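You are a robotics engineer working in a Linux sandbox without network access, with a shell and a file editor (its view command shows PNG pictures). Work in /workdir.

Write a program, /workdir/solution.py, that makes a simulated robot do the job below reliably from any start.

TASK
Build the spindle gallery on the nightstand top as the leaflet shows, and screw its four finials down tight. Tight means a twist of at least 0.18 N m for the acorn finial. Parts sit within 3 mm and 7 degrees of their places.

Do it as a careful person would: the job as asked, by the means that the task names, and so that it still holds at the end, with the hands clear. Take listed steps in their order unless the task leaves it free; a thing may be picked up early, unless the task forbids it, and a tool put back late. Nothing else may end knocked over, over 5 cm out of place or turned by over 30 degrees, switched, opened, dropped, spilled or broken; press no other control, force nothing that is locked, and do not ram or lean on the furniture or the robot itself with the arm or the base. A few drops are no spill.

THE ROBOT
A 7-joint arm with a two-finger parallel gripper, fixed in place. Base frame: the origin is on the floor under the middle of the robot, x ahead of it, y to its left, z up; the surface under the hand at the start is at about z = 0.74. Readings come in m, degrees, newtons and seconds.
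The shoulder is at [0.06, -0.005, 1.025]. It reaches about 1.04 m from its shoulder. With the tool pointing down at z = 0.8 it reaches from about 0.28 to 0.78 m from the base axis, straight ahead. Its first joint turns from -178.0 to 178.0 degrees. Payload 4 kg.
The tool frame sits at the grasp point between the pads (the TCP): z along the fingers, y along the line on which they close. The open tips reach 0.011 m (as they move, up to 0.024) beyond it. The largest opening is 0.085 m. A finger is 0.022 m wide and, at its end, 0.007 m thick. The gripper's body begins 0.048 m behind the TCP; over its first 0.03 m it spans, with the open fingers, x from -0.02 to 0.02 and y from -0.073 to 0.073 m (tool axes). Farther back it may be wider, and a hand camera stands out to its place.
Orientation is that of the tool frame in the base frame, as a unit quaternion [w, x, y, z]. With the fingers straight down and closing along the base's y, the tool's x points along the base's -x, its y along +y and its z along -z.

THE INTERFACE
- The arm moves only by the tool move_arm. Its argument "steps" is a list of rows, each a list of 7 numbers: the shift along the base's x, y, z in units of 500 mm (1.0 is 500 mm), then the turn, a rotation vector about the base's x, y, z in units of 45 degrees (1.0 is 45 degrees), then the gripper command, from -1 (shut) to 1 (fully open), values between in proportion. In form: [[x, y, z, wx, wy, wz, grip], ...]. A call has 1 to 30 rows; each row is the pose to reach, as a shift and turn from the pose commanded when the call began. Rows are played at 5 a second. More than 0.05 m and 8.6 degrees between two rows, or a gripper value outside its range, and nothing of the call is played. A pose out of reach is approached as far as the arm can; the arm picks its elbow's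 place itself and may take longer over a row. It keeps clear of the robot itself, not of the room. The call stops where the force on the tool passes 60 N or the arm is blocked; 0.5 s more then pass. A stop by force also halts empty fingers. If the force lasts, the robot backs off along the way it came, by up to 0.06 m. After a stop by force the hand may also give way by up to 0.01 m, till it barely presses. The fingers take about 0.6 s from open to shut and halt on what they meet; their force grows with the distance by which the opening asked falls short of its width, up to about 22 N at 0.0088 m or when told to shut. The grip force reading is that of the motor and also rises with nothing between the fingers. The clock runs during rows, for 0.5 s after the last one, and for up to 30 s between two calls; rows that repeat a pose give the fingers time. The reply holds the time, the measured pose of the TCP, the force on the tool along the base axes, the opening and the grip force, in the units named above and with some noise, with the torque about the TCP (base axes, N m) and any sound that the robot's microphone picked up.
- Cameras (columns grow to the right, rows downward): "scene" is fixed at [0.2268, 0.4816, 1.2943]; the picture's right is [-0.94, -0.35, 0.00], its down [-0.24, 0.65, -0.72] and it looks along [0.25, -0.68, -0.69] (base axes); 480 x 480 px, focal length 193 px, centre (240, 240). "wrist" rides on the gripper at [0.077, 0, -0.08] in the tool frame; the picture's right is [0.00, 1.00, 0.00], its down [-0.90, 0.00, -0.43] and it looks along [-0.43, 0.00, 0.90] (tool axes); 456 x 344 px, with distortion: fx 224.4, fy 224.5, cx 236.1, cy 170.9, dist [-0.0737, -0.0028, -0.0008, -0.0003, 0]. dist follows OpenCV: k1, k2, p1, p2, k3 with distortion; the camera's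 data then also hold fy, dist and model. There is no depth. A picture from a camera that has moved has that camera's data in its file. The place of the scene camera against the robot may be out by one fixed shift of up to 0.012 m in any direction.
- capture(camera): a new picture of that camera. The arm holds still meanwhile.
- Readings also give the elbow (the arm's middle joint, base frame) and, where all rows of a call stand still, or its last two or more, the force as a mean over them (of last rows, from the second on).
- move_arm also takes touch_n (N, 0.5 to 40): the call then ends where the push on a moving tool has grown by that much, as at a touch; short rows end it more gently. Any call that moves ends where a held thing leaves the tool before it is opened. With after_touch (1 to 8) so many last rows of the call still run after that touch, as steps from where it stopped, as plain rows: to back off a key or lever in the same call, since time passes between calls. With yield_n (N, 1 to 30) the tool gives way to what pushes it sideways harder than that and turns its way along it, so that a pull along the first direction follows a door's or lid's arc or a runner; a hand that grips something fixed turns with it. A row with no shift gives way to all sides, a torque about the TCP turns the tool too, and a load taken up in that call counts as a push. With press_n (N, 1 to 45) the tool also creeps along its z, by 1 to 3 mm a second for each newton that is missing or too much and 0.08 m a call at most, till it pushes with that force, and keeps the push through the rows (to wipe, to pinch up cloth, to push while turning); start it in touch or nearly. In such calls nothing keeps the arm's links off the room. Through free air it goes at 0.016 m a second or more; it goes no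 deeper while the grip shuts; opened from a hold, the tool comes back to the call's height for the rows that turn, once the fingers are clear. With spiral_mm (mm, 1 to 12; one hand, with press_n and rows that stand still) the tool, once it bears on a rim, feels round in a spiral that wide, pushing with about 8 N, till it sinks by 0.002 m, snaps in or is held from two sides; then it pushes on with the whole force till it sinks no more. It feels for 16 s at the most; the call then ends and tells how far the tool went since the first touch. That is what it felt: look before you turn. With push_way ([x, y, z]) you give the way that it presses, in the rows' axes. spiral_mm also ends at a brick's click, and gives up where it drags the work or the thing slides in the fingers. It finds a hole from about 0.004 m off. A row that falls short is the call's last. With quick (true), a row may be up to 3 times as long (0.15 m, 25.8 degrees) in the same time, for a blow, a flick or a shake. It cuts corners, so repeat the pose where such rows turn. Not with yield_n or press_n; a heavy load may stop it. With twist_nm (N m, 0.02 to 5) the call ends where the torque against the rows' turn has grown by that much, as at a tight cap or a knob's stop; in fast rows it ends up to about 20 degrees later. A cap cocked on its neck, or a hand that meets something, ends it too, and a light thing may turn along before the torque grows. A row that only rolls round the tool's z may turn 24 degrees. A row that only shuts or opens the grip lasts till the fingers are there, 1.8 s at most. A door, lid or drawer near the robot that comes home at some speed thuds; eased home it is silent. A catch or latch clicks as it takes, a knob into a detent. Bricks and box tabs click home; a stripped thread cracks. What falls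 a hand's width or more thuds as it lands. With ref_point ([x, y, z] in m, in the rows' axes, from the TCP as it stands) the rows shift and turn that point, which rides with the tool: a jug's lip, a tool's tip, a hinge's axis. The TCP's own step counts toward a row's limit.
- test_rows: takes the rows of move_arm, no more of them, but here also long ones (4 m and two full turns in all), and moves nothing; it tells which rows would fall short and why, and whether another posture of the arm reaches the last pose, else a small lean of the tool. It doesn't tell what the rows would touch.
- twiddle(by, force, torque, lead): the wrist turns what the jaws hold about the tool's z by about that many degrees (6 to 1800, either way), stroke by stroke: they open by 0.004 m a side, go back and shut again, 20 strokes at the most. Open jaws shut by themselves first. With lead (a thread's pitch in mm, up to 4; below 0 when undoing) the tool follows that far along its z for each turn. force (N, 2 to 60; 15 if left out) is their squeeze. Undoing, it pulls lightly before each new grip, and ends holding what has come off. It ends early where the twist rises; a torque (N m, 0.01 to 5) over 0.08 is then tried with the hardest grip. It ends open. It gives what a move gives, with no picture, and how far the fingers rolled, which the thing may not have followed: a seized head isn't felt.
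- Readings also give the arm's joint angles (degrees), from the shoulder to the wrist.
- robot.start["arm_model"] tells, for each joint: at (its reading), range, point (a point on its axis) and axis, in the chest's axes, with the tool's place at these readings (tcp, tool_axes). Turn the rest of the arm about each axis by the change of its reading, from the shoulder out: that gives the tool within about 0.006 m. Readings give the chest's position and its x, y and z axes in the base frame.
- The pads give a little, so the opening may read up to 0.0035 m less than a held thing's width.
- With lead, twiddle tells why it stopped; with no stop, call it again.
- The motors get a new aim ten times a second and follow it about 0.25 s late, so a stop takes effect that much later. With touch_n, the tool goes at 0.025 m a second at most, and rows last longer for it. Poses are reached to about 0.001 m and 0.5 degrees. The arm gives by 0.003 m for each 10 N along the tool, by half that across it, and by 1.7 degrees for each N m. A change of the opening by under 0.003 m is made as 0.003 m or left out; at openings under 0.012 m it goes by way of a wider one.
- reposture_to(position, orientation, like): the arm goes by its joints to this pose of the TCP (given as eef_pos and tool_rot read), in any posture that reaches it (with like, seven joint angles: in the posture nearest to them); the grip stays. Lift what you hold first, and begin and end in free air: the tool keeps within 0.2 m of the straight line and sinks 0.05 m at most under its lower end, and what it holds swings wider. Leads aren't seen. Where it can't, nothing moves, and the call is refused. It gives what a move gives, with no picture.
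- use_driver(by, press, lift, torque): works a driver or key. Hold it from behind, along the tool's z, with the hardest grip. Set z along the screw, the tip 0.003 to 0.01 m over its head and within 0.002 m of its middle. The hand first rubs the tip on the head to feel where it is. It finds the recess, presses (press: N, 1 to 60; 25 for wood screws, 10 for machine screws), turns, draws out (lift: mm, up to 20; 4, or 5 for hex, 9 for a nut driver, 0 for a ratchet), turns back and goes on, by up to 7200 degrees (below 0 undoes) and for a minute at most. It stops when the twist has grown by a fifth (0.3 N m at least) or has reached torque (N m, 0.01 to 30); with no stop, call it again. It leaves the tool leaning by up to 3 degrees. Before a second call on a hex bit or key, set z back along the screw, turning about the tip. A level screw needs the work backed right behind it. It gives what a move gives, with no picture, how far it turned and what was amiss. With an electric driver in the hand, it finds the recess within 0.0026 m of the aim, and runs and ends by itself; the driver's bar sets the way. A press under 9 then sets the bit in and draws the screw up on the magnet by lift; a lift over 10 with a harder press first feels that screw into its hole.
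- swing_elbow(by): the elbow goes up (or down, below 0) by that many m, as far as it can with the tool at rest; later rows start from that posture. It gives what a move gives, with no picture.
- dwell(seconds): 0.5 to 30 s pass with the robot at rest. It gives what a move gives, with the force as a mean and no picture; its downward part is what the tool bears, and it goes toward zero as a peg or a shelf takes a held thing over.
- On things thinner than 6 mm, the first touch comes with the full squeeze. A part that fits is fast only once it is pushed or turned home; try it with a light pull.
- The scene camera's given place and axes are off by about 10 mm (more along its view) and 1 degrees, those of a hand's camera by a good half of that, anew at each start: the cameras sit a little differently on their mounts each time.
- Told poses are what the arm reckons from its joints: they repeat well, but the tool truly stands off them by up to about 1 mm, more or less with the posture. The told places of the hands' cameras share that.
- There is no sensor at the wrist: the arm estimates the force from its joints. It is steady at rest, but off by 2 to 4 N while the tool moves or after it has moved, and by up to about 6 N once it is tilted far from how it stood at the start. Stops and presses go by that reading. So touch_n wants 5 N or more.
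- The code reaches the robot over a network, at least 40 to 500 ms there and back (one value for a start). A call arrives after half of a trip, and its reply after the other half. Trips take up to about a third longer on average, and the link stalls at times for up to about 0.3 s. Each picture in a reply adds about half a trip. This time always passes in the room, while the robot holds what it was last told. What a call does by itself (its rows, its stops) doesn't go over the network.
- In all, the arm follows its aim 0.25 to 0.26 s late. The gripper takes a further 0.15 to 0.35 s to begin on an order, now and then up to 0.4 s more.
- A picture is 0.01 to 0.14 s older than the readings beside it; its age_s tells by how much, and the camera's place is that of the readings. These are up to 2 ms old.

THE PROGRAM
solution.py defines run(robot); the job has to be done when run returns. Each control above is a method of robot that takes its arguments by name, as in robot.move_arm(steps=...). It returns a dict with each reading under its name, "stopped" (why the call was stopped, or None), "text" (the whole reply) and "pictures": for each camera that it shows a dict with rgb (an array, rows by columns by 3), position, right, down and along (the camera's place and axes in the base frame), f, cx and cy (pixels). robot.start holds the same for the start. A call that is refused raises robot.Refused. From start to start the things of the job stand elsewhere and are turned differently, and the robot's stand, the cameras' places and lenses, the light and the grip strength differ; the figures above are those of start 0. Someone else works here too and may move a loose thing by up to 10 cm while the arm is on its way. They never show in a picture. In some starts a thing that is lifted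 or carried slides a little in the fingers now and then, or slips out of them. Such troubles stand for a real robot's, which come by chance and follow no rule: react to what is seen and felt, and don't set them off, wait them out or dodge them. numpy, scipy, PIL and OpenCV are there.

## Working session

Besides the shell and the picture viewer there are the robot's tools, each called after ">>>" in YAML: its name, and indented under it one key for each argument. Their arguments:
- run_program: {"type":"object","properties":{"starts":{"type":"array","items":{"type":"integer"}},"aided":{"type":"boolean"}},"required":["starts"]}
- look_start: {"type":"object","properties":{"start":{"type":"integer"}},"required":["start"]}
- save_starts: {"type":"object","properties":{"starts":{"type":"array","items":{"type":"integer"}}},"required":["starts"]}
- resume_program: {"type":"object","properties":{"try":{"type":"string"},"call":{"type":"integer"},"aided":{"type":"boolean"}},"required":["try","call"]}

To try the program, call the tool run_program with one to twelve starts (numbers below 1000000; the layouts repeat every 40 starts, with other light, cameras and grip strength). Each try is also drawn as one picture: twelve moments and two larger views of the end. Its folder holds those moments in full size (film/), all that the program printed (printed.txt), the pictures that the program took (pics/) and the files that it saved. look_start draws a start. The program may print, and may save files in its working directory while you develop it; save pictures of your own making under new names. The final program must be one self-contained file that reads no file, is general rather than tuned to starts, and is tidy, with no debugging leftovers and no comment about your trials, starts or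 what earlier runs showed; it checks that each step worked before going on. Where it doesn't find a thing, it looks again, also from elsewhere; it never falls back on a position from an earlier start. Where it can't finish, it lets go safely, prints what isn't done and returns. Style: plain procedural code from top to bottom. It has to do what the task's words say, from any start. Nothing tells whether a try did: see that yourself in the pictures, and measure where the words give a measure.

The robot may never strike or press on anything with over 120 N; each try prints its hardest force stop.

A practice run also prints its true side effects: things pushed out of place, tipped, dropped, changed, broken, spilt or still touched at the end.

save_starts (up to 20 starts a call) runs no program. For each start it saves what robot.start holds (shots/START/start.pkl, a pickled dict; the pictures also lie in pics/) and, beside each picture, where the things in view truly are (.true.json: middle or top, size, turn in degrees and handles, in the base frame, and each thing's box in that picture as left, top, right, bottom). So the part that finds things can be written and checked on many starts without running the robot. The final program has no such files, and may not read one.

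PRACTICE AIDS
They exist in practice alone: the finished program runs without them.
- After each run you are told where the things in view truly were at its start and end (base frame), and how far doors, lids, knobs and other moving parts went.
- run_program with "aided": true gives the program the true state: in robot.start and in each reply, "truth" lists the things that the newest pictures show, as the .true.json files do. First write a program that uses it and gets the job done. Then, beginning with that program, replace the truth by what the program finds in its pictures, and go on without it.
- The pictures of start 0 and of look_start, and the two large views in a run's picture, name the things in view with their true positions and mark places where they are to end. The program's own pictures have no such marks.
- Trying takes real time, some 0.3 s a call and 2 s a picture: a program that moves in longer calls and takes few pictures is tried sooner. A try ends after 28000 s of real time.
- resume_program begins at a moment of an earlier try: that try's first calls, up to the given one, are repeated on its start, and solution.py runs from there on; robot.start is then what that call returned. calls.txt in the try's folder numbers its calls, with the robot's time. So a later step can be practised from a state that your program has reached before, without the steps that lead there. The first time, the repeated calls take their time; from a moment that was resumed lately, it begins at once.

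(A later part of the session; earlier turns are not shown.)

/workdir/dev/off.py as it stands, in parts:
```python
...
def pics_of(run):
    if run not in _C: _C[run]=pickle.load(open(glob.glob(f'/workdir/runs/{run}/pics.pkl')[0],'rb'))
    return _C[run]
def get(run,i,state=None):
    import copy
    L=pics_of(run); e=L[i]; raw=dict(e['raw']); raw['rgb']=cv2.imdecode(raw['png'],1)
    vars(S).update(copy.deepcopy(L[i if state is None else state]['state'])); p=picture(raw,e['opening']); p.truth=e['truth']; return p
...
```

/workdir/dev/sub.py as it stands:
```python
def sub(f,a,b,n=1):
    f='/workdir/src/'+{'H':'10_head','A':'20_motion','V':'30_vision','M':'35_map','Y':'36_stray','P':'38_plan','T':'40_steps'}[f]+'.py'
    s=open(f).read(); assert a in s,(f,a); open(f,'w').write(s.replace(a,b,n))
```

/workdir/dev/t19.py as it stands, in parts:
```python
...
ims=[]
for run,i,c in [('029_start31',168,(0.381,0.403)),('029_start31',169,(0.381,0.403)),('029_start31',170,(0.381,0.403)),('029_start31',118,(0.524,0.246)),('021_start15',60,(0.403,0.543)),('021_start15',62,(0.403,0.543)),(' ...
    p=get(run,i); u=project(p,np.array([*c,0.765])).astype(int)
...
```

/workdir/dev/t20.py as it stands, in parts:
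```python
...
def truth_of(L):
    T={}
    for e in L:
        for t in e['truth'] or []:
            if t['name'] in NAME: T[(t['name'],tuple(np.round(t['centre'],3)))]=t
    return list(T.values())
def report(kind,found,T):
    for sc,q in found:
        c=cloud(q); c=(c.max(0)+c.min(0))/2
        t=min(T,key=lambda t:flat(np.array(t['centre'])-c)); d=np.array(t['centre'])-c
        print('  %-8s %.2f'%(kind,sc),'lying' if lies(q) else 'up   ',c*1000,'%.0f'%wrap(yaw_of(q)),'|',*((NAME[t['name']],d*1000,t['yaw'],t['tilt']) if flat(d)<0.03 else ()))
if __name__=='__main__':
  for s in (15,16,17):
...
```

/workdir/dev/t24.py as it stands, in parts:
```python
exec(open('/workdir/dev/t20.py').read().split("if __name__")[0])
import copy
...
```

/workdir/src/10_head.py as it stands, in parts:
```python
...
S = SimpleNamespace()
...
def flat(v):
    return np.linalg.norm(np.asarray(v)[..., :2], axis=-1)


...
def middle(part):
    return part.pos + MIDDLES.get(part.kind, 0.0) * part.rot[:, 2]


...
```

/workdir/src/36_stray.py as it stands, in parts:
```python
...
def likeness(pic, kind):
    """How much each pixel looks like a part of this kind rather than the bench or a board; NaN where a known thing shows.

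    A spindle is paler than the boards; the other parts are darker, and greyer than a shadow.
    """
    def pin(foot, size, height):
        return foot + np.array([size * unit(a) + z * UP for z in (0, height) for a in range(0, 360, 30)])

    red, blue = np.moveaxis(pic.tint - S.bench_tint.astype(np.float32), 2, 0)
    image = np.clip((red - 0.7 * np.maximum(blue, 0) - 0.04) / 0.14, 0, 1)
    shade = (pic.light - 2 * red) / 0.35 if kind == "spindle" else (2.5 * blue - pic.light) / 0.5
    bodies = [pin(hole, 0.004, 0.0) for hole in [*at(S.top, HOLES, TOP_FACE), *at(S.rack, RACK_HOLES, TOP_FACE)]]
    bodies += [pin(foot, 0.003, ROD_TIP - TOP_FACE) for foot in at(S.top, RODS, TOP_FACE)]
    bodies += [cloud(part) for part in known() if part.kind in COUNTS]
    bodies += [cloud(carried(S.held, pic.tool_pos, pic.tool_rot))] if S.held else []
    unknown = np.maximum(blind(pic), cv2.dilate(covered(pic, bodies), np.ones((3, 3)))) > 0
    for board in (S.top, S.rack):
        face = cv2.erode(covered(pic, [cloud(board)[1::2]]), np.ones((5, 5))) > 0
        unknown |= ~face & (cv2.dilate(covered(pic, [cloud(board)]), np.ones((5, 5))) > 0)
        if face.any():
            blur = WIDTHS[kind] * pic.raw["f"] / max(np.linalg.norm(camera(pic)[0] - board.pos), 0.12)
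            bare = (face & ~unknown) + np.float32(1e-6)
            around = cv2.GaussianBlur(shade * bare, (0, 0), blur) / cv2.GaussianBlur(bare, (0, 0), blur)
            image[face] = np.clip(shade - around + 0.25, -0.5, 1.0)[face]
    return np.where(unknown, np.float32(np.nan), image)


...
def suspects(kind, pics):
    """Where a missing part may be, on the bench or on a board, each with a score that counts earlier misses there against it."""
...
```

View /workdir/dev/o.png

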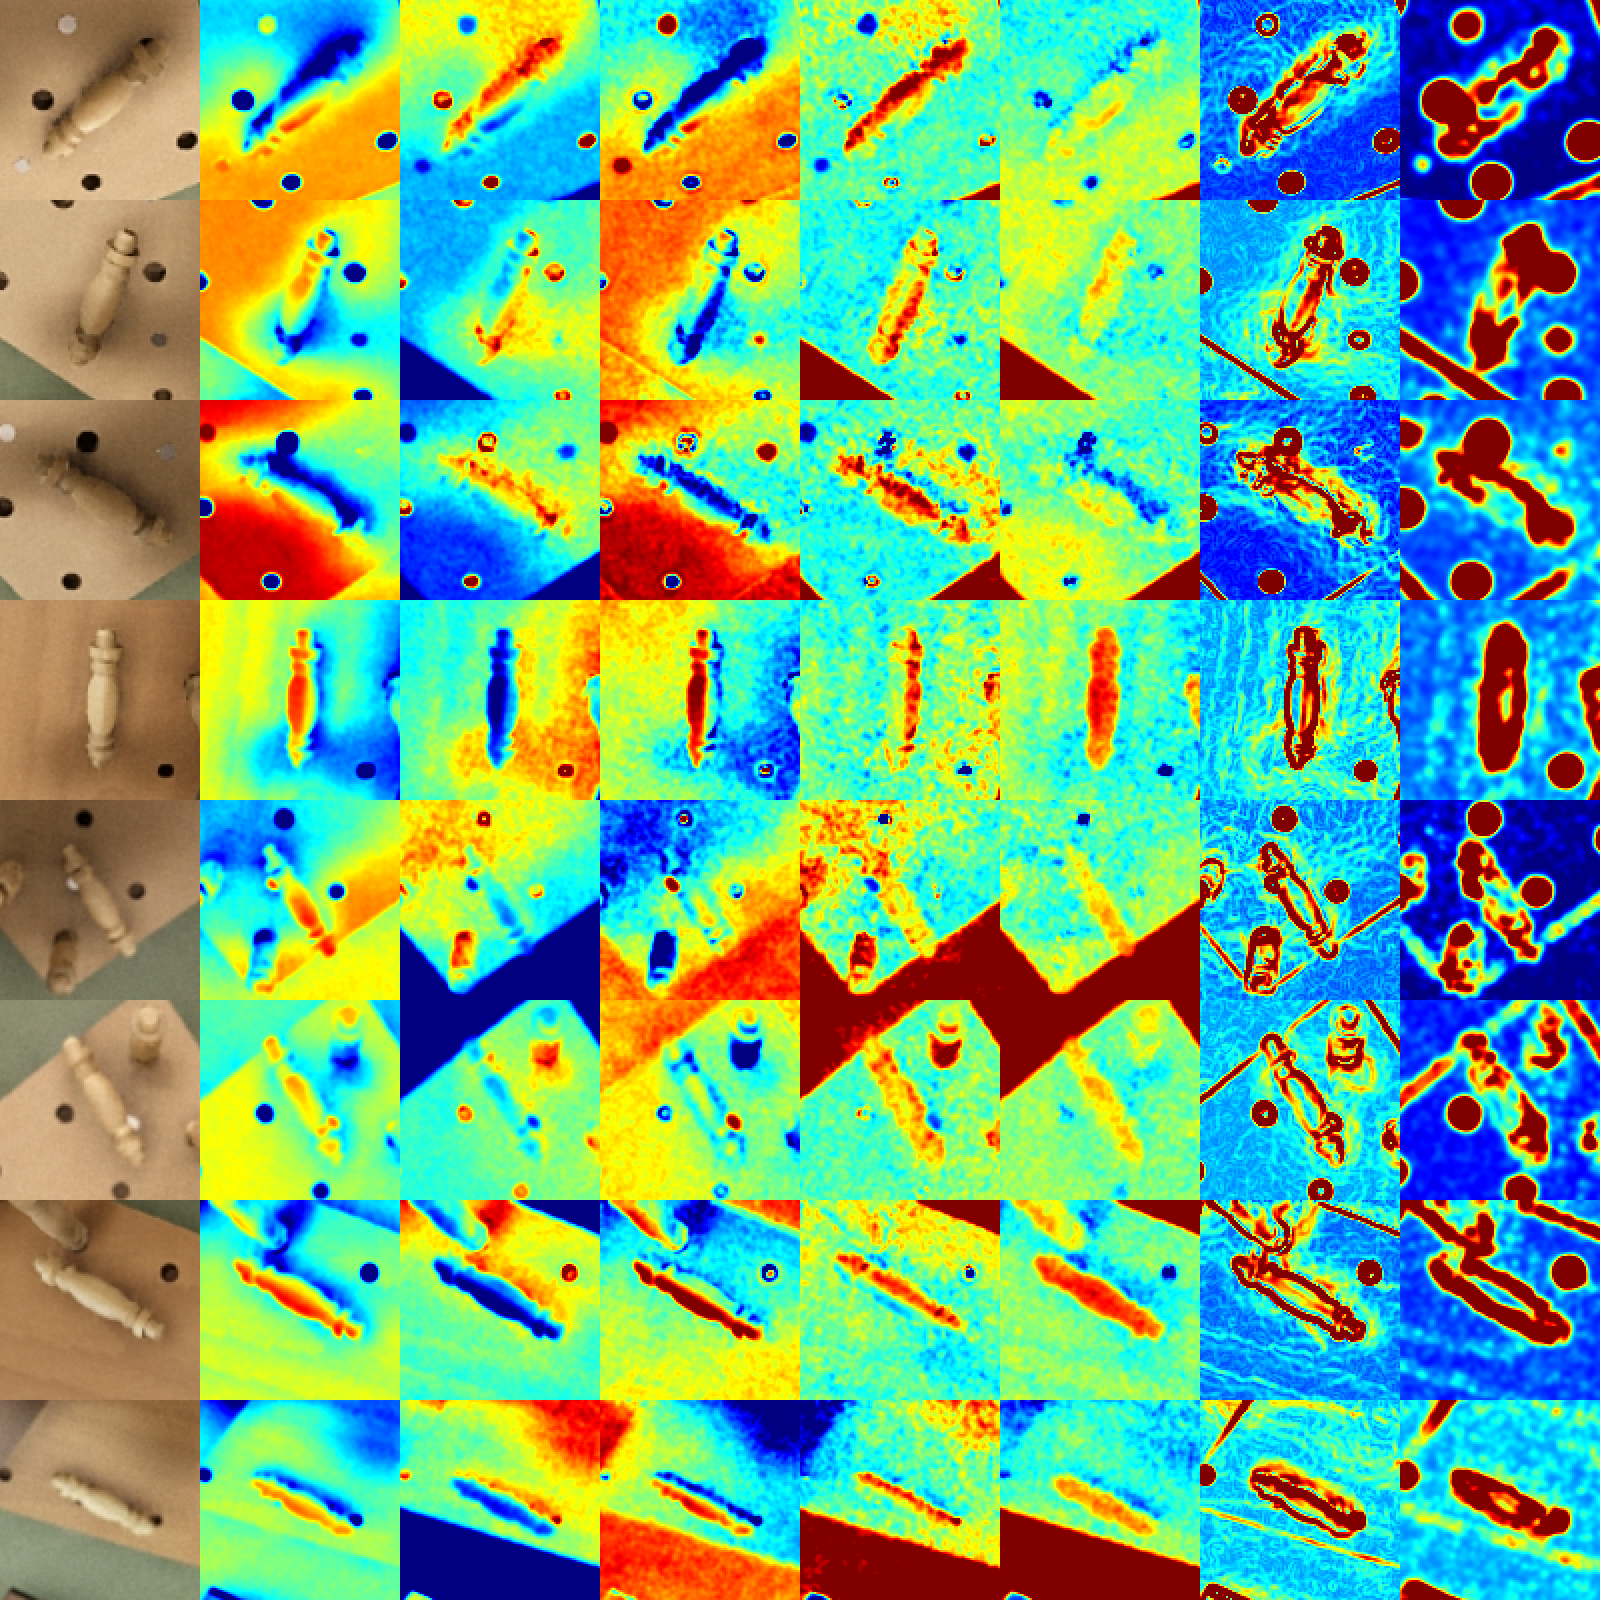

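```bash
cd /workdir; python3 - <<'E'
exec(open('/workdir/dev/sub.py').read())
sub('Y','''    shade = (pic.light - 2 * red) / 0.35 if kind == "spindle" else (2.5 * blue - pic.light) / 0.5
''','')
sub('Y','''    for board in (S.top, S.rack):
        face''','''    for board, balance in ((S.top, 0.55), (S.rack, 0.9)):
        shade = -(red + balance * blue) / 0.06 if kind == "spindle" else (2.5 * blue - pic.light) / 0.5
        face''')
sub('Y','A spindle is paler than the boards; the other parts are darker, and greyer than a shadow.','A spindle is yellower than the boards, and the other parts are darker; the blue channel cancels shadows.')
E
cat > dev/t25.py <<'E'
exec(open('/workdir/dev/t20.py').read().split("if __name__")[0])
def scene(run,a,b,st=None):
    L=pics_of(run); pics=[get(run,i,st or b) for i in range(a,b+1)]; S.surface=L[b]['surface']; S.misses=[]
    for q in [S.top,S.rack,S.leaflet,*S.loose]: q.stray=getattr(q,'stray',False)
    S.loose=[q for q in S.loose if not q.stray]
    return pics,truth_of(L[a:b+1])
if __name__=='__main__':
  for run,a,b in (('029_start31',63,72),('029_start31',73,88),('029_start31',145,154),('029_start31',155,170),('029_start31',168,170),('029_start31',117,119),('021_start15',44,62),('021_start15',60,62),('021_start16',42,60),('021_start17',45,63)):
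    pics,T=scene(run,a,b); print(run,a,b)
    f=sorted(suspects('spindle',pics),key=lambda x:-x[0]); seen=[]
    for sc,q in f:
        if all(flat(middle(q)-m)>0.02 for m in seen) and len(seen)<4: seen.append(middle(q)); report('spindle',[(sc,q)],T)
E
python3 dev/t25.py
```

```text
029_start31 63 72
  spindle  0.38 lying [721.05 437.1  746.54] 117 |
  spindle  0.38 lying [380.55 402.   764.54] 109 | spindle [ 0.45  1.   -0.54] -159.0 90
  spindle  0.33 lying [ 835.85 -409.3   746.54] 51 |
  spindle  0.27 lying [919.15 175.4  746.54] 5 |
029_start31 73 88
  spindle  0.54 lying [381.05 402.6  764.54] 109 | spindle [-0.05  0.4  -0.54] -159.0 90
  spindle  0.38 lying [ 829.75 -418.4   746.54] 71 |
  spindle  0.34 lying [722.35 437.1  746.54] 118 |
  spindle  0.30 lying [ 950.05 -132.3   746.54] 88 |
029_start31 145 154
  spindle  0.42 lying [380.55 404.1  764.54] 109 | spindle [ 0.45 -1.1  -0.54] -159.0 90
  spindle  0.38 lying [720.25 437.9  746.54] 116 |
  spindle  0.33 lying [ 829.75 -419.4   746.54] 73 |
  spindle  0.26 lying [917.25 174.6  746.54] 5 |
029_start31 155 170
  spindle  0.59 lying [381.55 402.4  764.54] 109 | spindle [-0.55  0.6  -0.54] -159.0 90
  spindle  0.38 lying [ 831.05 -414.2   746.54] 64 |
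  spindle  0.34 lying [722.35 437.1  746.54] 118 |
  spindle  0.31 lying [ 950.05 -126.7   746.54] 87 |
029_start31 168 170
  spindle  0.64 lying [381.85 402.1  764.54] 109 | spindle [-0.85  0.9  -0.54] -159.0 90
  spindle  0.35 lying [372.85 421.   764.54] 117 | spindle [  8.15 -18.    -0.54] -159.0 90
  spindle  0.20 up    [239.95 250.8  771.54] 138 |
  spindle  0.19 up    [409.25 391.9  789.54] 171 |
029_start31 117 119
  spindle  0.92 lying [524.35 245.1  764.54] 105 | spindle [-0.35  0.9   0.46] 14.0 90
  spindle  0.56 lying [382.25 413.1  764.54] 104 | spindle [ -1.25 -10.1   -0.54] -159.0 90
  spindle  0.36 up    [660.25 119.6  771.54] 114 |
  spindle  0.36 lying [672.05 102.6  746.54] 118 |
021_start15 44 62
  spindle  0.65 lying [557.14 466.16 747.8 ] 41 | spindle [-2.14 -0.16 -0.8 ] 132.0 90
  spindle  0.46 lying [403.04 544.46 765.8 ] 175 | spindle [-0.04 -1.46 -0.8 ] 85.0 90
  spindle  0.32 lying [624.64 -15.04 747.8 ] 83 | post [-6.64  1.04  2.2 ] 172.0 90
  spindle  0.30 lying [583.34 188.66 765.8 ] 108 |
021_start15 60 62
  spindle  0.62 lying [555.84 466.66 747.8 ] 40 | spindle [-0.84 -0.66 -0.8 ] 132.0 90
  spindle  0.54 lying [403.04 544.16 765.8 ] 175 | spindle [-0.04 -1.16 -0.8 ] 85.0 90
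  spindle  0.46 lying [531.64 350.06 765.8 ] 108 |
  spindle  0.45 lying [524.54 372.66 765.8 ] 108 |
021_start16 42 60
  spindle  0.88 lying [508.05 255.09 764.7 ] 81 | spindle [-0.05 -1.09  0.3 ] -10.0 90
  spindle  0.78 lying [512.25 358.09 764.7 ] 138 | spindle [-0.25 -1.09  0.3 ] -131.0 90
  spindle  0.62 lying [435.55  54.79 746.7 ] 175 | spindle [-1.55 -2.79  0.3 ] 86.0 90
  spindle  0.40 up    [503.05 234.59 789.7 ] 46 | spindle [  4.95  19.41 -24.7 ] -10.0 90
021_start17 45 63
  spindle  0.70 lying [233.43 489.65 765.09] 133 | spindle [ 0.57  1.35 -0.09] 43.0 90
  spindle  0.69 lying [162.13 701.45 747.09] 146 | spindle [-0.13  0.55 -0.09] -124.0 90
  spindle  0.54 up    [395.43 428.15 790.09] 46 | spindle [ 0.57 -0.15 -7.09] -80.0 0
  spindle  0.45 lying [248.83 469.05 765.09] 122 | spindle [-14.83  21.95  -0.09] 43.0 90
```

```bash
cd /workdir && wc -l src/* && cat src/10_head* src/20_motion*
```

```text
  184 src/10_head.py
  170 src/20_motion.py
  290 src/30_vision.py
  109 src/35_map.py
  112 src/36_stray.py
   99 src/38_plan.py
  517 src/40_steps.py
 1481 total
"""Builds the spindle gallery on the nightstand top and screws its four finials tight.

Lengths are in metres and angles in degrees, in the robot's base frame.
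"""
import math
from itertools import chain, islice, product
from types import SimpleNamespace

import cv2
import numpy as np
from scipy.optimize import least_squares
from scipy.spatial.transform import Rotation

FULL_OPEN = 0.085
CAMERA_PLACE = np.array([0.077, 0.0, -0.08])
CAMERA_TILT = 25.5
CAMERA_AXES = Rotation.from_euler("ZX", [90.0, -CAMERA_TILT], degrees=True).as_matrix()
WRIST_BOXES = [((0.035, -0.018, -0.125), (0.1, 0.018, -0.072)), ((0.035, -0.05, -0.18), (0.088, 0.05, -0.13)),
               ((-0.06, -0.02, -0.125), (-0.035, 0.02, -0.07)), ((-0.048, -0.048, -0.36), (0.048, 0.048, -0.12))]
UP = np.array([0.0, 0.0, 1.0])

# Boxes as length, width and height; turned parts as (height, radius) along their outline.
BOXES = {"top": (0.310, 0.184, 0.018), "rack": (0.136, 0.136, 0.018), "leaflet": (0.42, 0.193, 0.265),
         "long rail": (0.292, 0.022, 0.016), "short rail": (0.166, 0.022, 0.016)}
PROFILES = {"post": [(0.0, 0.0108), (0.050, 0.0108)],
            "spindle": [(0.0, 0.003), (0.0065, 0.0065), (0.0565, 0.0065), (0.063, 0.003)],
            "finial": [(0.0, 0.0102), (0.008, 0.0122), (0.012, 0.013), (0.016, 0.0128), (0.020, 0.0117),
                       (0.024, 0.0095), (0.027, 0.007), (0.0295, 0.0038), (0.031, 0.0005)]}
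MIDDLES = {"post": 0.025, "spindle": 0.0315, "finial": 0.012}
COUNTS = {"post": 4, "spindle": 9, "long rail": 1, "short rail": 2, "finial": 4}

# Places on the nightstand top, in its own frame, and heights over the bench.
RODS = [(-0.135, 0.072), (0.135, 0.072), (-0.135, -0.072), (0.135, -0.072)]
HOLES = [(x, 0.072) for x in (-0.09, -0.045, 0.0, 0.045, 0.09)] + [(x, y) for x in (-0.135, 0.135) for y in (0.024, -0.024)]
RACK_HOLES = [(x, y) for x in (-0.045, 0.0, 0.045) for y in (-0.045, 0.0, 0.045)]
TOP_FACE, POST_TOP, RAIL_TOP, ROD_TIP = 0.018, 0.068, 0.084, 0.094
TENON = 0.0065

# The leaflet's steps in their order: part, place, yaw and height. A short rail's x points to its notched end.
STEPS = ([("post", rod, 0.0, TOP_FACE) for rod in RODS] + [("spindle", hole, 0.0, TOP_FACE - TENON) for hole in HOLES]
         + [("long rail", (0.0, 0.072), 0.0, POST_TOP)] + [("short rail", (x, 0.0), 90.0, POST_TOP) for x in (-0.135, 0.135)]
         + [("finial", rod, 0.0, RAIL_TOP) for rod in RODS])

# For each part: its width, how high it is gripped, and how far above its seat it meets the rod's tip or the hole's rim.
WIDTHS = {"post": 0.0216, "spindle": 0.013, "long rail": 0.022, "short rail": 0.022, "finial": 0.026}
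GRIP_HEIGHTS = {"post": 0.035, "spindle": 0.0435, "long rail": 0.0165, "short rail": 0.0165, "finial": 0.017}
ENTRIES = {"post": ROD_TIP - TOP_FACE, "spindle": TENON, "long rail": ROD_TIP - POST_TOP, "short rail": ROD_TIP - POST_TOP,
           "finial": ROD_TIP - RAIL_TOP}

STEEPEST = {"post": 45, "spindle": 45, "long rail": 15, "short rail": 15, "finial": 0}

S = SimpleNamespace()


class Trouble(Exception):
    """A step did not work out."""


# ---------------------------------------------------------------- geometry

def wrap(angle):
    return (angle + 180.0) % 360.0 - 180.0


def heading(v):
    return math.degrees(math.atan2(v[1], v[0]))


def unit(angle):
    return np.array([math.cos(math.radians(angle)), math.sin(math.radians(angle)), 0.0])


def spun(angle):
    return np.c_[unit(angle), unit(angle + 90.0), UP]


def flat(v):
    return np.linalg.norm(np.asarray(v)[..., :2], axis=-1)


def thing(kind, xy, yaw=0.0, height=0.0):
    """A thing whose underside's middle stands at xy, so high over the bench."""
    return SimpleNamespace(kind=kind, pos=np.array([xy[0], xy[1], S.bench + height]), rot=spun(yaw), hole=None, stray=False)


def lying(kind, xy, yaw=0.0, height=0.0):
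    """A turned part on its side, with its middle over xy and its upper end toward yaw."""
    part = thing(kind, xy[:2] - MIDDLES[kind] * unit(yaw)[:2], yaw, height + WIDTHS[kind] / 2)
    part.rot, part.stray = np.c_[-UP, unit(yaw + 90.0), unit(yaw)], True
    return part


def lies(part):
    return part.rot[2, 2] < 0.7


def middle(part):
    return part.pos + MIDDLES.get(part.kind, 0.0) * part.rot[:, 2]


def yaw_of(part):
    return heading(part.rot[:, 1]) - 90.0


def move(part, shift, turn):
    """Shifts a thing along the bench, and turns it about the plumb line through its middle."""
    part.pos = middle(part) + spun(turn) @ (part.pos - middle(part)) + [shift[0], shift[1], 0.0]
    part.rot = spun(turn) @ part.rot


def at(part, xy, z=0.0):
    """Base-frame places of points given in a thing's own frame."""
    xy = np.asarray(xy, float)
    return part.pos + xy @ part.rot[:, :2].T + z * part.rot[:, 2]


def carried(part, pos, rot):
    """A thing given in a frame, as it stands when that frame has this place and these axes."""
    return SimpleNamespace(kind=part.kind, pos=pos + rot @ part.pos, rot=rot @ part.rot, hole=None, stray=False)


def relative(part, pos, rot):
    """The inverse of carried."""
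    return carried(part, -rot.T @ pos, rot.T)


def cloud(part):
    """Points that span a thing's convex hull."""
    if part.kind in BOXES:
        length, width, height = BOXES[part.kind]
        local = np.array([(x * length, y * width, z) for x in (-0.5, 0.5) for y in (-0.5, 0.5) for z in (0, height)])
    else:
        local = np.array([r * unit(a) + z * UP for z, r in PROFILES[part.kind] for a in range(0, 360, 10)])
    return part.pos + local @ part.rot.T


def girth(held):
    """The width of a held thing between the fingers."""
    return np.ptp(cloud(held)[:, 1])


def skin(part):
    """Points all over what a hand from above can meet of a thing. The leaflet stands like a roof."""
    if part.kind not in BOXES:
        return cloud(part)
    length, width, height = BOXES[part.kind]
    x, y = np.meshgrid(*[np.linspace(-size / 2, size / 2, int(size / 0.005) + 2) for size in (length, width)])
    z = height * (1 - 2 * np.abs(y) / width) if part.kind == "leaflet" else np.full_like(x, height)
    local = np.c_[x.ravel(), y.ravel(), z.ravel()]
    if part.kind == "top":
        local = np.vstack([local, [(*rod, z) for rod in RODS for z in np.linspace(TOP_FACE, ROD_TIP, 12)]])
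    return part.pos + local @ part.rot.T


def gap(points, boxes):
    """The least distance from the points to any of the boxes; below zero inside one."""
    beyond = np.maximum(boxes[:, None, 0] - points, points - boxes[:, None, 1])
    return (np.linalg.norm(np.maximum(beyond, 0), axis=2) + np.minimum(beyond.max(axis=2), 0)).min(initial=1.0)


def room(p, rot, width, points, held=None):
    """How far the hand at a pose, with what it holds, stays from these points."""
    boxes = [*hand_boxes(width), *WRIST_BOXES] + ([(cloud(held).min(axis=0), cloud(held).max(axis=0))] if held else [])
    return gap((points[flat(points - p) < 0.24] - p) @ rot, np.array(boxes))


def lowest(p, rot):
    """How low the wrist and its camera hang at a pose."""
    return p[2] + (np.array(WRIST_BOXES) * rot[2]).min(axis=1).sum(axis=1).min()


def hand_boxes(width):
    """The gripper at an opening, as (lower corner, upper corner) boxes in the tool frame."""
    tip, half = finger_reach(width), width / 2
    finger = [((-0.011, half, tip - 0.02), (0.011, half + 0.008, tip)),
              ((-0.012, half, tip - 0.04), (0.012, half + 0.016, tip - 0.02)),
              ((-0.02, min(half, 0.013), -0.075), (0.02, half + 0.034, tip - 0.04))]
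    mirrored = [((a[0], -b[1], a[2]), (b[0], -a[1], b[2])) for a, b in finger]
    return np.array(finger + mirrored + [((-0.038, -0.07, -0.14), (0.038, 0.07, -0.06))])


def finger_reach(width):
    """How far the fingertips stand out beyond the grasp point."""
    return math.sqrt(0.0572 ** 2 - (width / 2 - 0.0015) ** 2) - 0.0322 + 0.0035 * width / FULL_OPEN


# ---------------------------------------------------------------- the arm

def orientation(yaw, pitch=0.0, roll=0.0):
    """Fingers down with the camera on the side of yaw; pitch swings the fingertips to that side."""
    return Rotation.from_euler("ZYX", [yaw, -pitch, 180.0 + roll], degrees=True).as_matrix()


def note(reply):
    w, x, y, z = reply["tool_rot"]
    S.reply, S.rot, S.pos = reply, Rotation.from_quat([x, y, z, w]).as_matrix(), np.array(reply["eef_pos"]) + S.bias


def wake(robot):
    S.robot, S.bias, S.mount, S.bench = robot, np.zeros(3), np.zeros(6), 0.74
    S.top = S.rack = S.leaflet = S.held = S.taken = None
    S.loose, S.built, S.tight, S.offsets, S.misses = [], [], [], [], []
    note(robot.start)
    S.aim, S.aim_rot, S.width = S.pos, S.rot, FULL_OPEN
    model = robot.start["arm_model"]
    joints = np.array(model["point"])
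    S.shoulder = np.array(robot.start["chest position"]) + [joints[0, 0], joints[0, 1], joints[1, 2]]
    S.upper, S.fore = np.linalg.norm(joints[3] - joints[1]), np.linalg.norm(joints[5] - joints[3])
    S.hand = np.linalg.norm(np.array(model["tcp"]) - joints[5])
    S.reach = S.upper + S.fore - 0.008


def azimuth(p):
    return heading(np.asarray(p)[:2] - S.shoulder[:2])


def radius(p):
    return flat(np.asarray(p)[..., :2] - S.shoulder[:2])


def reachable(p, rot):
    wrist = p - S.hand * rot[:, 2] - S.shoulder
    span = np.linalg.norm(wrist)
    if not 0.262 < span < S.reach or rot[2, 2] > -0.3 or abs(polar(p, rot)[3]) > 160:
        return False
    out = unit(heading(wrist))
    rise = math.asin(wrist[2] / span) + math.acos((S.upper ** 2 + span ** 2 - S.fore ** 2) / (2 * S.upper * span))
    forearm = (wrist - S.upper * (out * math.cos(rise) + UP * math.sin(rise))) / S.fore
    return np.cross(forearm, rot[:, 2]) @ np.cross(UP, out) > 0.17 and forearm @ rot[:, 2] > -0.28


def play(poses, **options):
    """Runs through the poses. Returns whether the last one was reached."""
    grip = float(np.clip(2 * S.width / FULL_OPEN - 1, -1, 1))
    while poses:
        count = 1
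        while count < min(30, len(poses)) and np.trace(poses[count][1] @ S.aim_rot.T) > -0.3:
            count += 1
        batch, poses = poses[:count], poses[count:]
        rows = [[*((p - S.aim) / 0.5), *(Rotation.from_matrix(rot @ S.aim_rot.T).as_rotvec(degrees=True) / 45), grip]
                for p, rot in batch]
        note(S.robot.move_arm(steps=np.array(rows).tolist(), **options))
        S.aim, S.aim_rot = batch[-1]
        lost = S.held and ("left the tool" in (S.reply["stopped"] or "") or S.reply["opening"] < girth(S.held) / 2)
        if lost or S.reply["stopped"] or np.linalg.norm(S.pos - S.aim) > 0.004:
            S.aim, S.aim_rot = S.pos, S.rot
            if lost:
                log("LOST", S.held.kind, S.pos * 1000, S.reply["opening"], S.reply["clock"])
                kind, S.held = S.held.kind, None
                raise Trouble(f"a {kind} slipped out of the fingers")
            return False
        S.aim = S.aim + 0.3 * (S.pos - S.aim)
        S.aim_rot = between(S.aim_rot, S.rot, 0.3)
    return True


def between(first, last, share):
    return Rotation.from_rotvec(share * Rotation.from_matrix(last @ first.T).as_rotvec()).as_matrix() @ first


def glide(p, rot=None, step=0.015, **options):
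    """Moves in a straight line. Returns whether it got there."""
    rot = S.aim_rot if rot is None else rot
    turn = math.degrees(Rotation.from_matrix(rot @ S.aim_rot.T).magnitude())
    count = max(math.ceil(np.linalg.norm(p - S.aim) / step), math.ceil(turn / 5), 1)
    return play([(S.aim + (p - S.aim) * (i + 1) / count, between(S.aim_rot, rot, (i + 1) / count)) for i in range(count)], **options)


def settle(p, rot):
    """Goes to a pose close by as exactly as the arm can."""
    glide(p, rot)
    for _ in range(3):
        if flat(S.pos - p) < 0.00045:
            break
        glide(S.aim + (p - S.pos) * [1, 1, 0], rot)


def set_opening(width):
    S.width = width
    play([(S.aim, S.aim_rot)] * 2)


def polar(p, rot, spin=0.0):
    """A pose as radius, azimuth and height, with yaw from the radial line, pitch and roll."""
    yaw, pitch, roll = Rotation.from_matrix(rot).as_euler("ZYX", degrees=True)
    return np.array([radius(p), azimuth(p), p[2], spin + wrap(yaw - azimuth(p) - spin), -pitch, wrap(roll - 180.0)])


def pose_of(key):
    """The inverse of polar; a pose beyond the arm's reach is drawn in."""
    p, rot = S.shoulder * [1, 1, 0] + key[0] * unit(key[1]) + key[2] * UP, orientation(key[1] + key[3], key[4], key[5])
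    wrist = p - S.hand * rot[:, 2] - S.shoulder
    excess = flat(wrist) - math.sqrt((S.reach - 0.0002) ** 2 - wrist[2] ** 2)
    return p - max(excess, 0.0) * unit(heading(wrist)), rot


def route(p, rot, height, limit):
    """Poses up to a height, round the shoulder within a radius, and down to the goal."""
    first, last = polar(S.aim, S.aim_rot, np.clip(S.reply["joint angles"][6], -90, 90)), polar(p, rot)
    keys = np.array([first, first, first, last, last, last])
    keys[1:5, 2] = np.maximum(keys[1:5, 2], height)
    keys[2:4, 0] = np.minimum(keys[2:4, 0], limit)
    for key in keys[1:5]:
        while np.abs(key[4:]).max() > 3 and not reachable(*pose_of(key)):
            key[4:] *= 0.9
    poses = []
    for a, b in zip(keys, keys[1:]):
        d = b - a
        shift = math.hypot(d[0], d[2], max(a[0], b[0]) * math.radians(d[1]))
        count = math.ceil(max(shift / 0.035, math.hypot(d[1] + d[3], d[4], d[5]) / 7.0))
        poses += [pose_of(a + d * (i + 1) / count) for i in range(count)]
    return poses or [(p, rot)]


def unwind():
    """Rises high over the bench, and there sets the arm's joints straight."""
    log("unwind", S.reply["joint angles"], polar(S.pos, S.rot))
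    side, level = azimuth(S.pos), S.bench + 0.38
    play(route(*pose_of([0.48, side, level, np.clip(S.reply["joint angles"][6], -120, 120), 0, 0]), level, 0.48))
    if S.pos[2] > level - 0.05:
        p, rot = pose_of([0.5, side, level, 0, 0, 0])
        x, y, z, w = Rotation.from_matrix(rot).as_quat()
        try:
            note(S.robot.reposture_to(position=p.tolist(), orientation=[w, x, y, z], like=[side, 25, 0, 55, 0, 100, 0]))
        except S.robot.Refused as refusal:
            print("The arm stays as it is:", refusal)
        S.aim, S.aim_rot = S.pos, S.rot
        log("unwound", S.reply["joint angles"], polar(S.pos, S.rot))


def travel(p, rot, height=None):
    """Goes to a pose by a route that clears the work and the leaflet."""
    points = skin(S.leaflet)[::3] if S.leaflet else np.zeros((0, 3))
    height = height or S.bench + 0.185
    for attempt in range(3):
        if attempt or abs(S.reply["joint angles"][0] - azimuth(S.pos)) > 95:
            unwind()
        ends = min(room(*pose, S.reply["opening"], points, S.held) for pose in ((p, rot), (S.aim, S.aim_rot)))
        for level, limit in [(height, limit) for limit in (1.0, 0.6, 0.52, 0.44, 0.36)] + [(S.bench + 0.36, 0.5)]:
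            poses = route(p, rot, level, limit)
            if all(room(*pose, S.reply["opening"], points, S.held) > min(ends - 0.002, 0.02) for pose in poses):
                break
        if play(poses + poses[-1:] * 2) or not S.reply["stopped"] and np.linalg.norm(S.pos - p) < 0.012 and glide(p, rot):
            return
        log("travel stopped", S.reply["stopped"], (S.pos - p) * 1000, S.reply["joint angles"], [l for l in S.reply["text"].split("\n") if "reach" in l])
        if S.reply["stopped"]:
            break
    raise Trouble("the arm was stopped on its way")


def view_pose(target, distance, yaw, pitch, above=0.0):
    """The pose from which a target shows so many degrees above the middle of the picture."""
    rot, sight = orientation(yaw, pitch), math.radians(CAMERA_TILT - above)
    return target - rot @ (distance * np.array([-math.sin(sight), 0.0, math.cos(sight)]) + CAMERA_PLACE), rot
```

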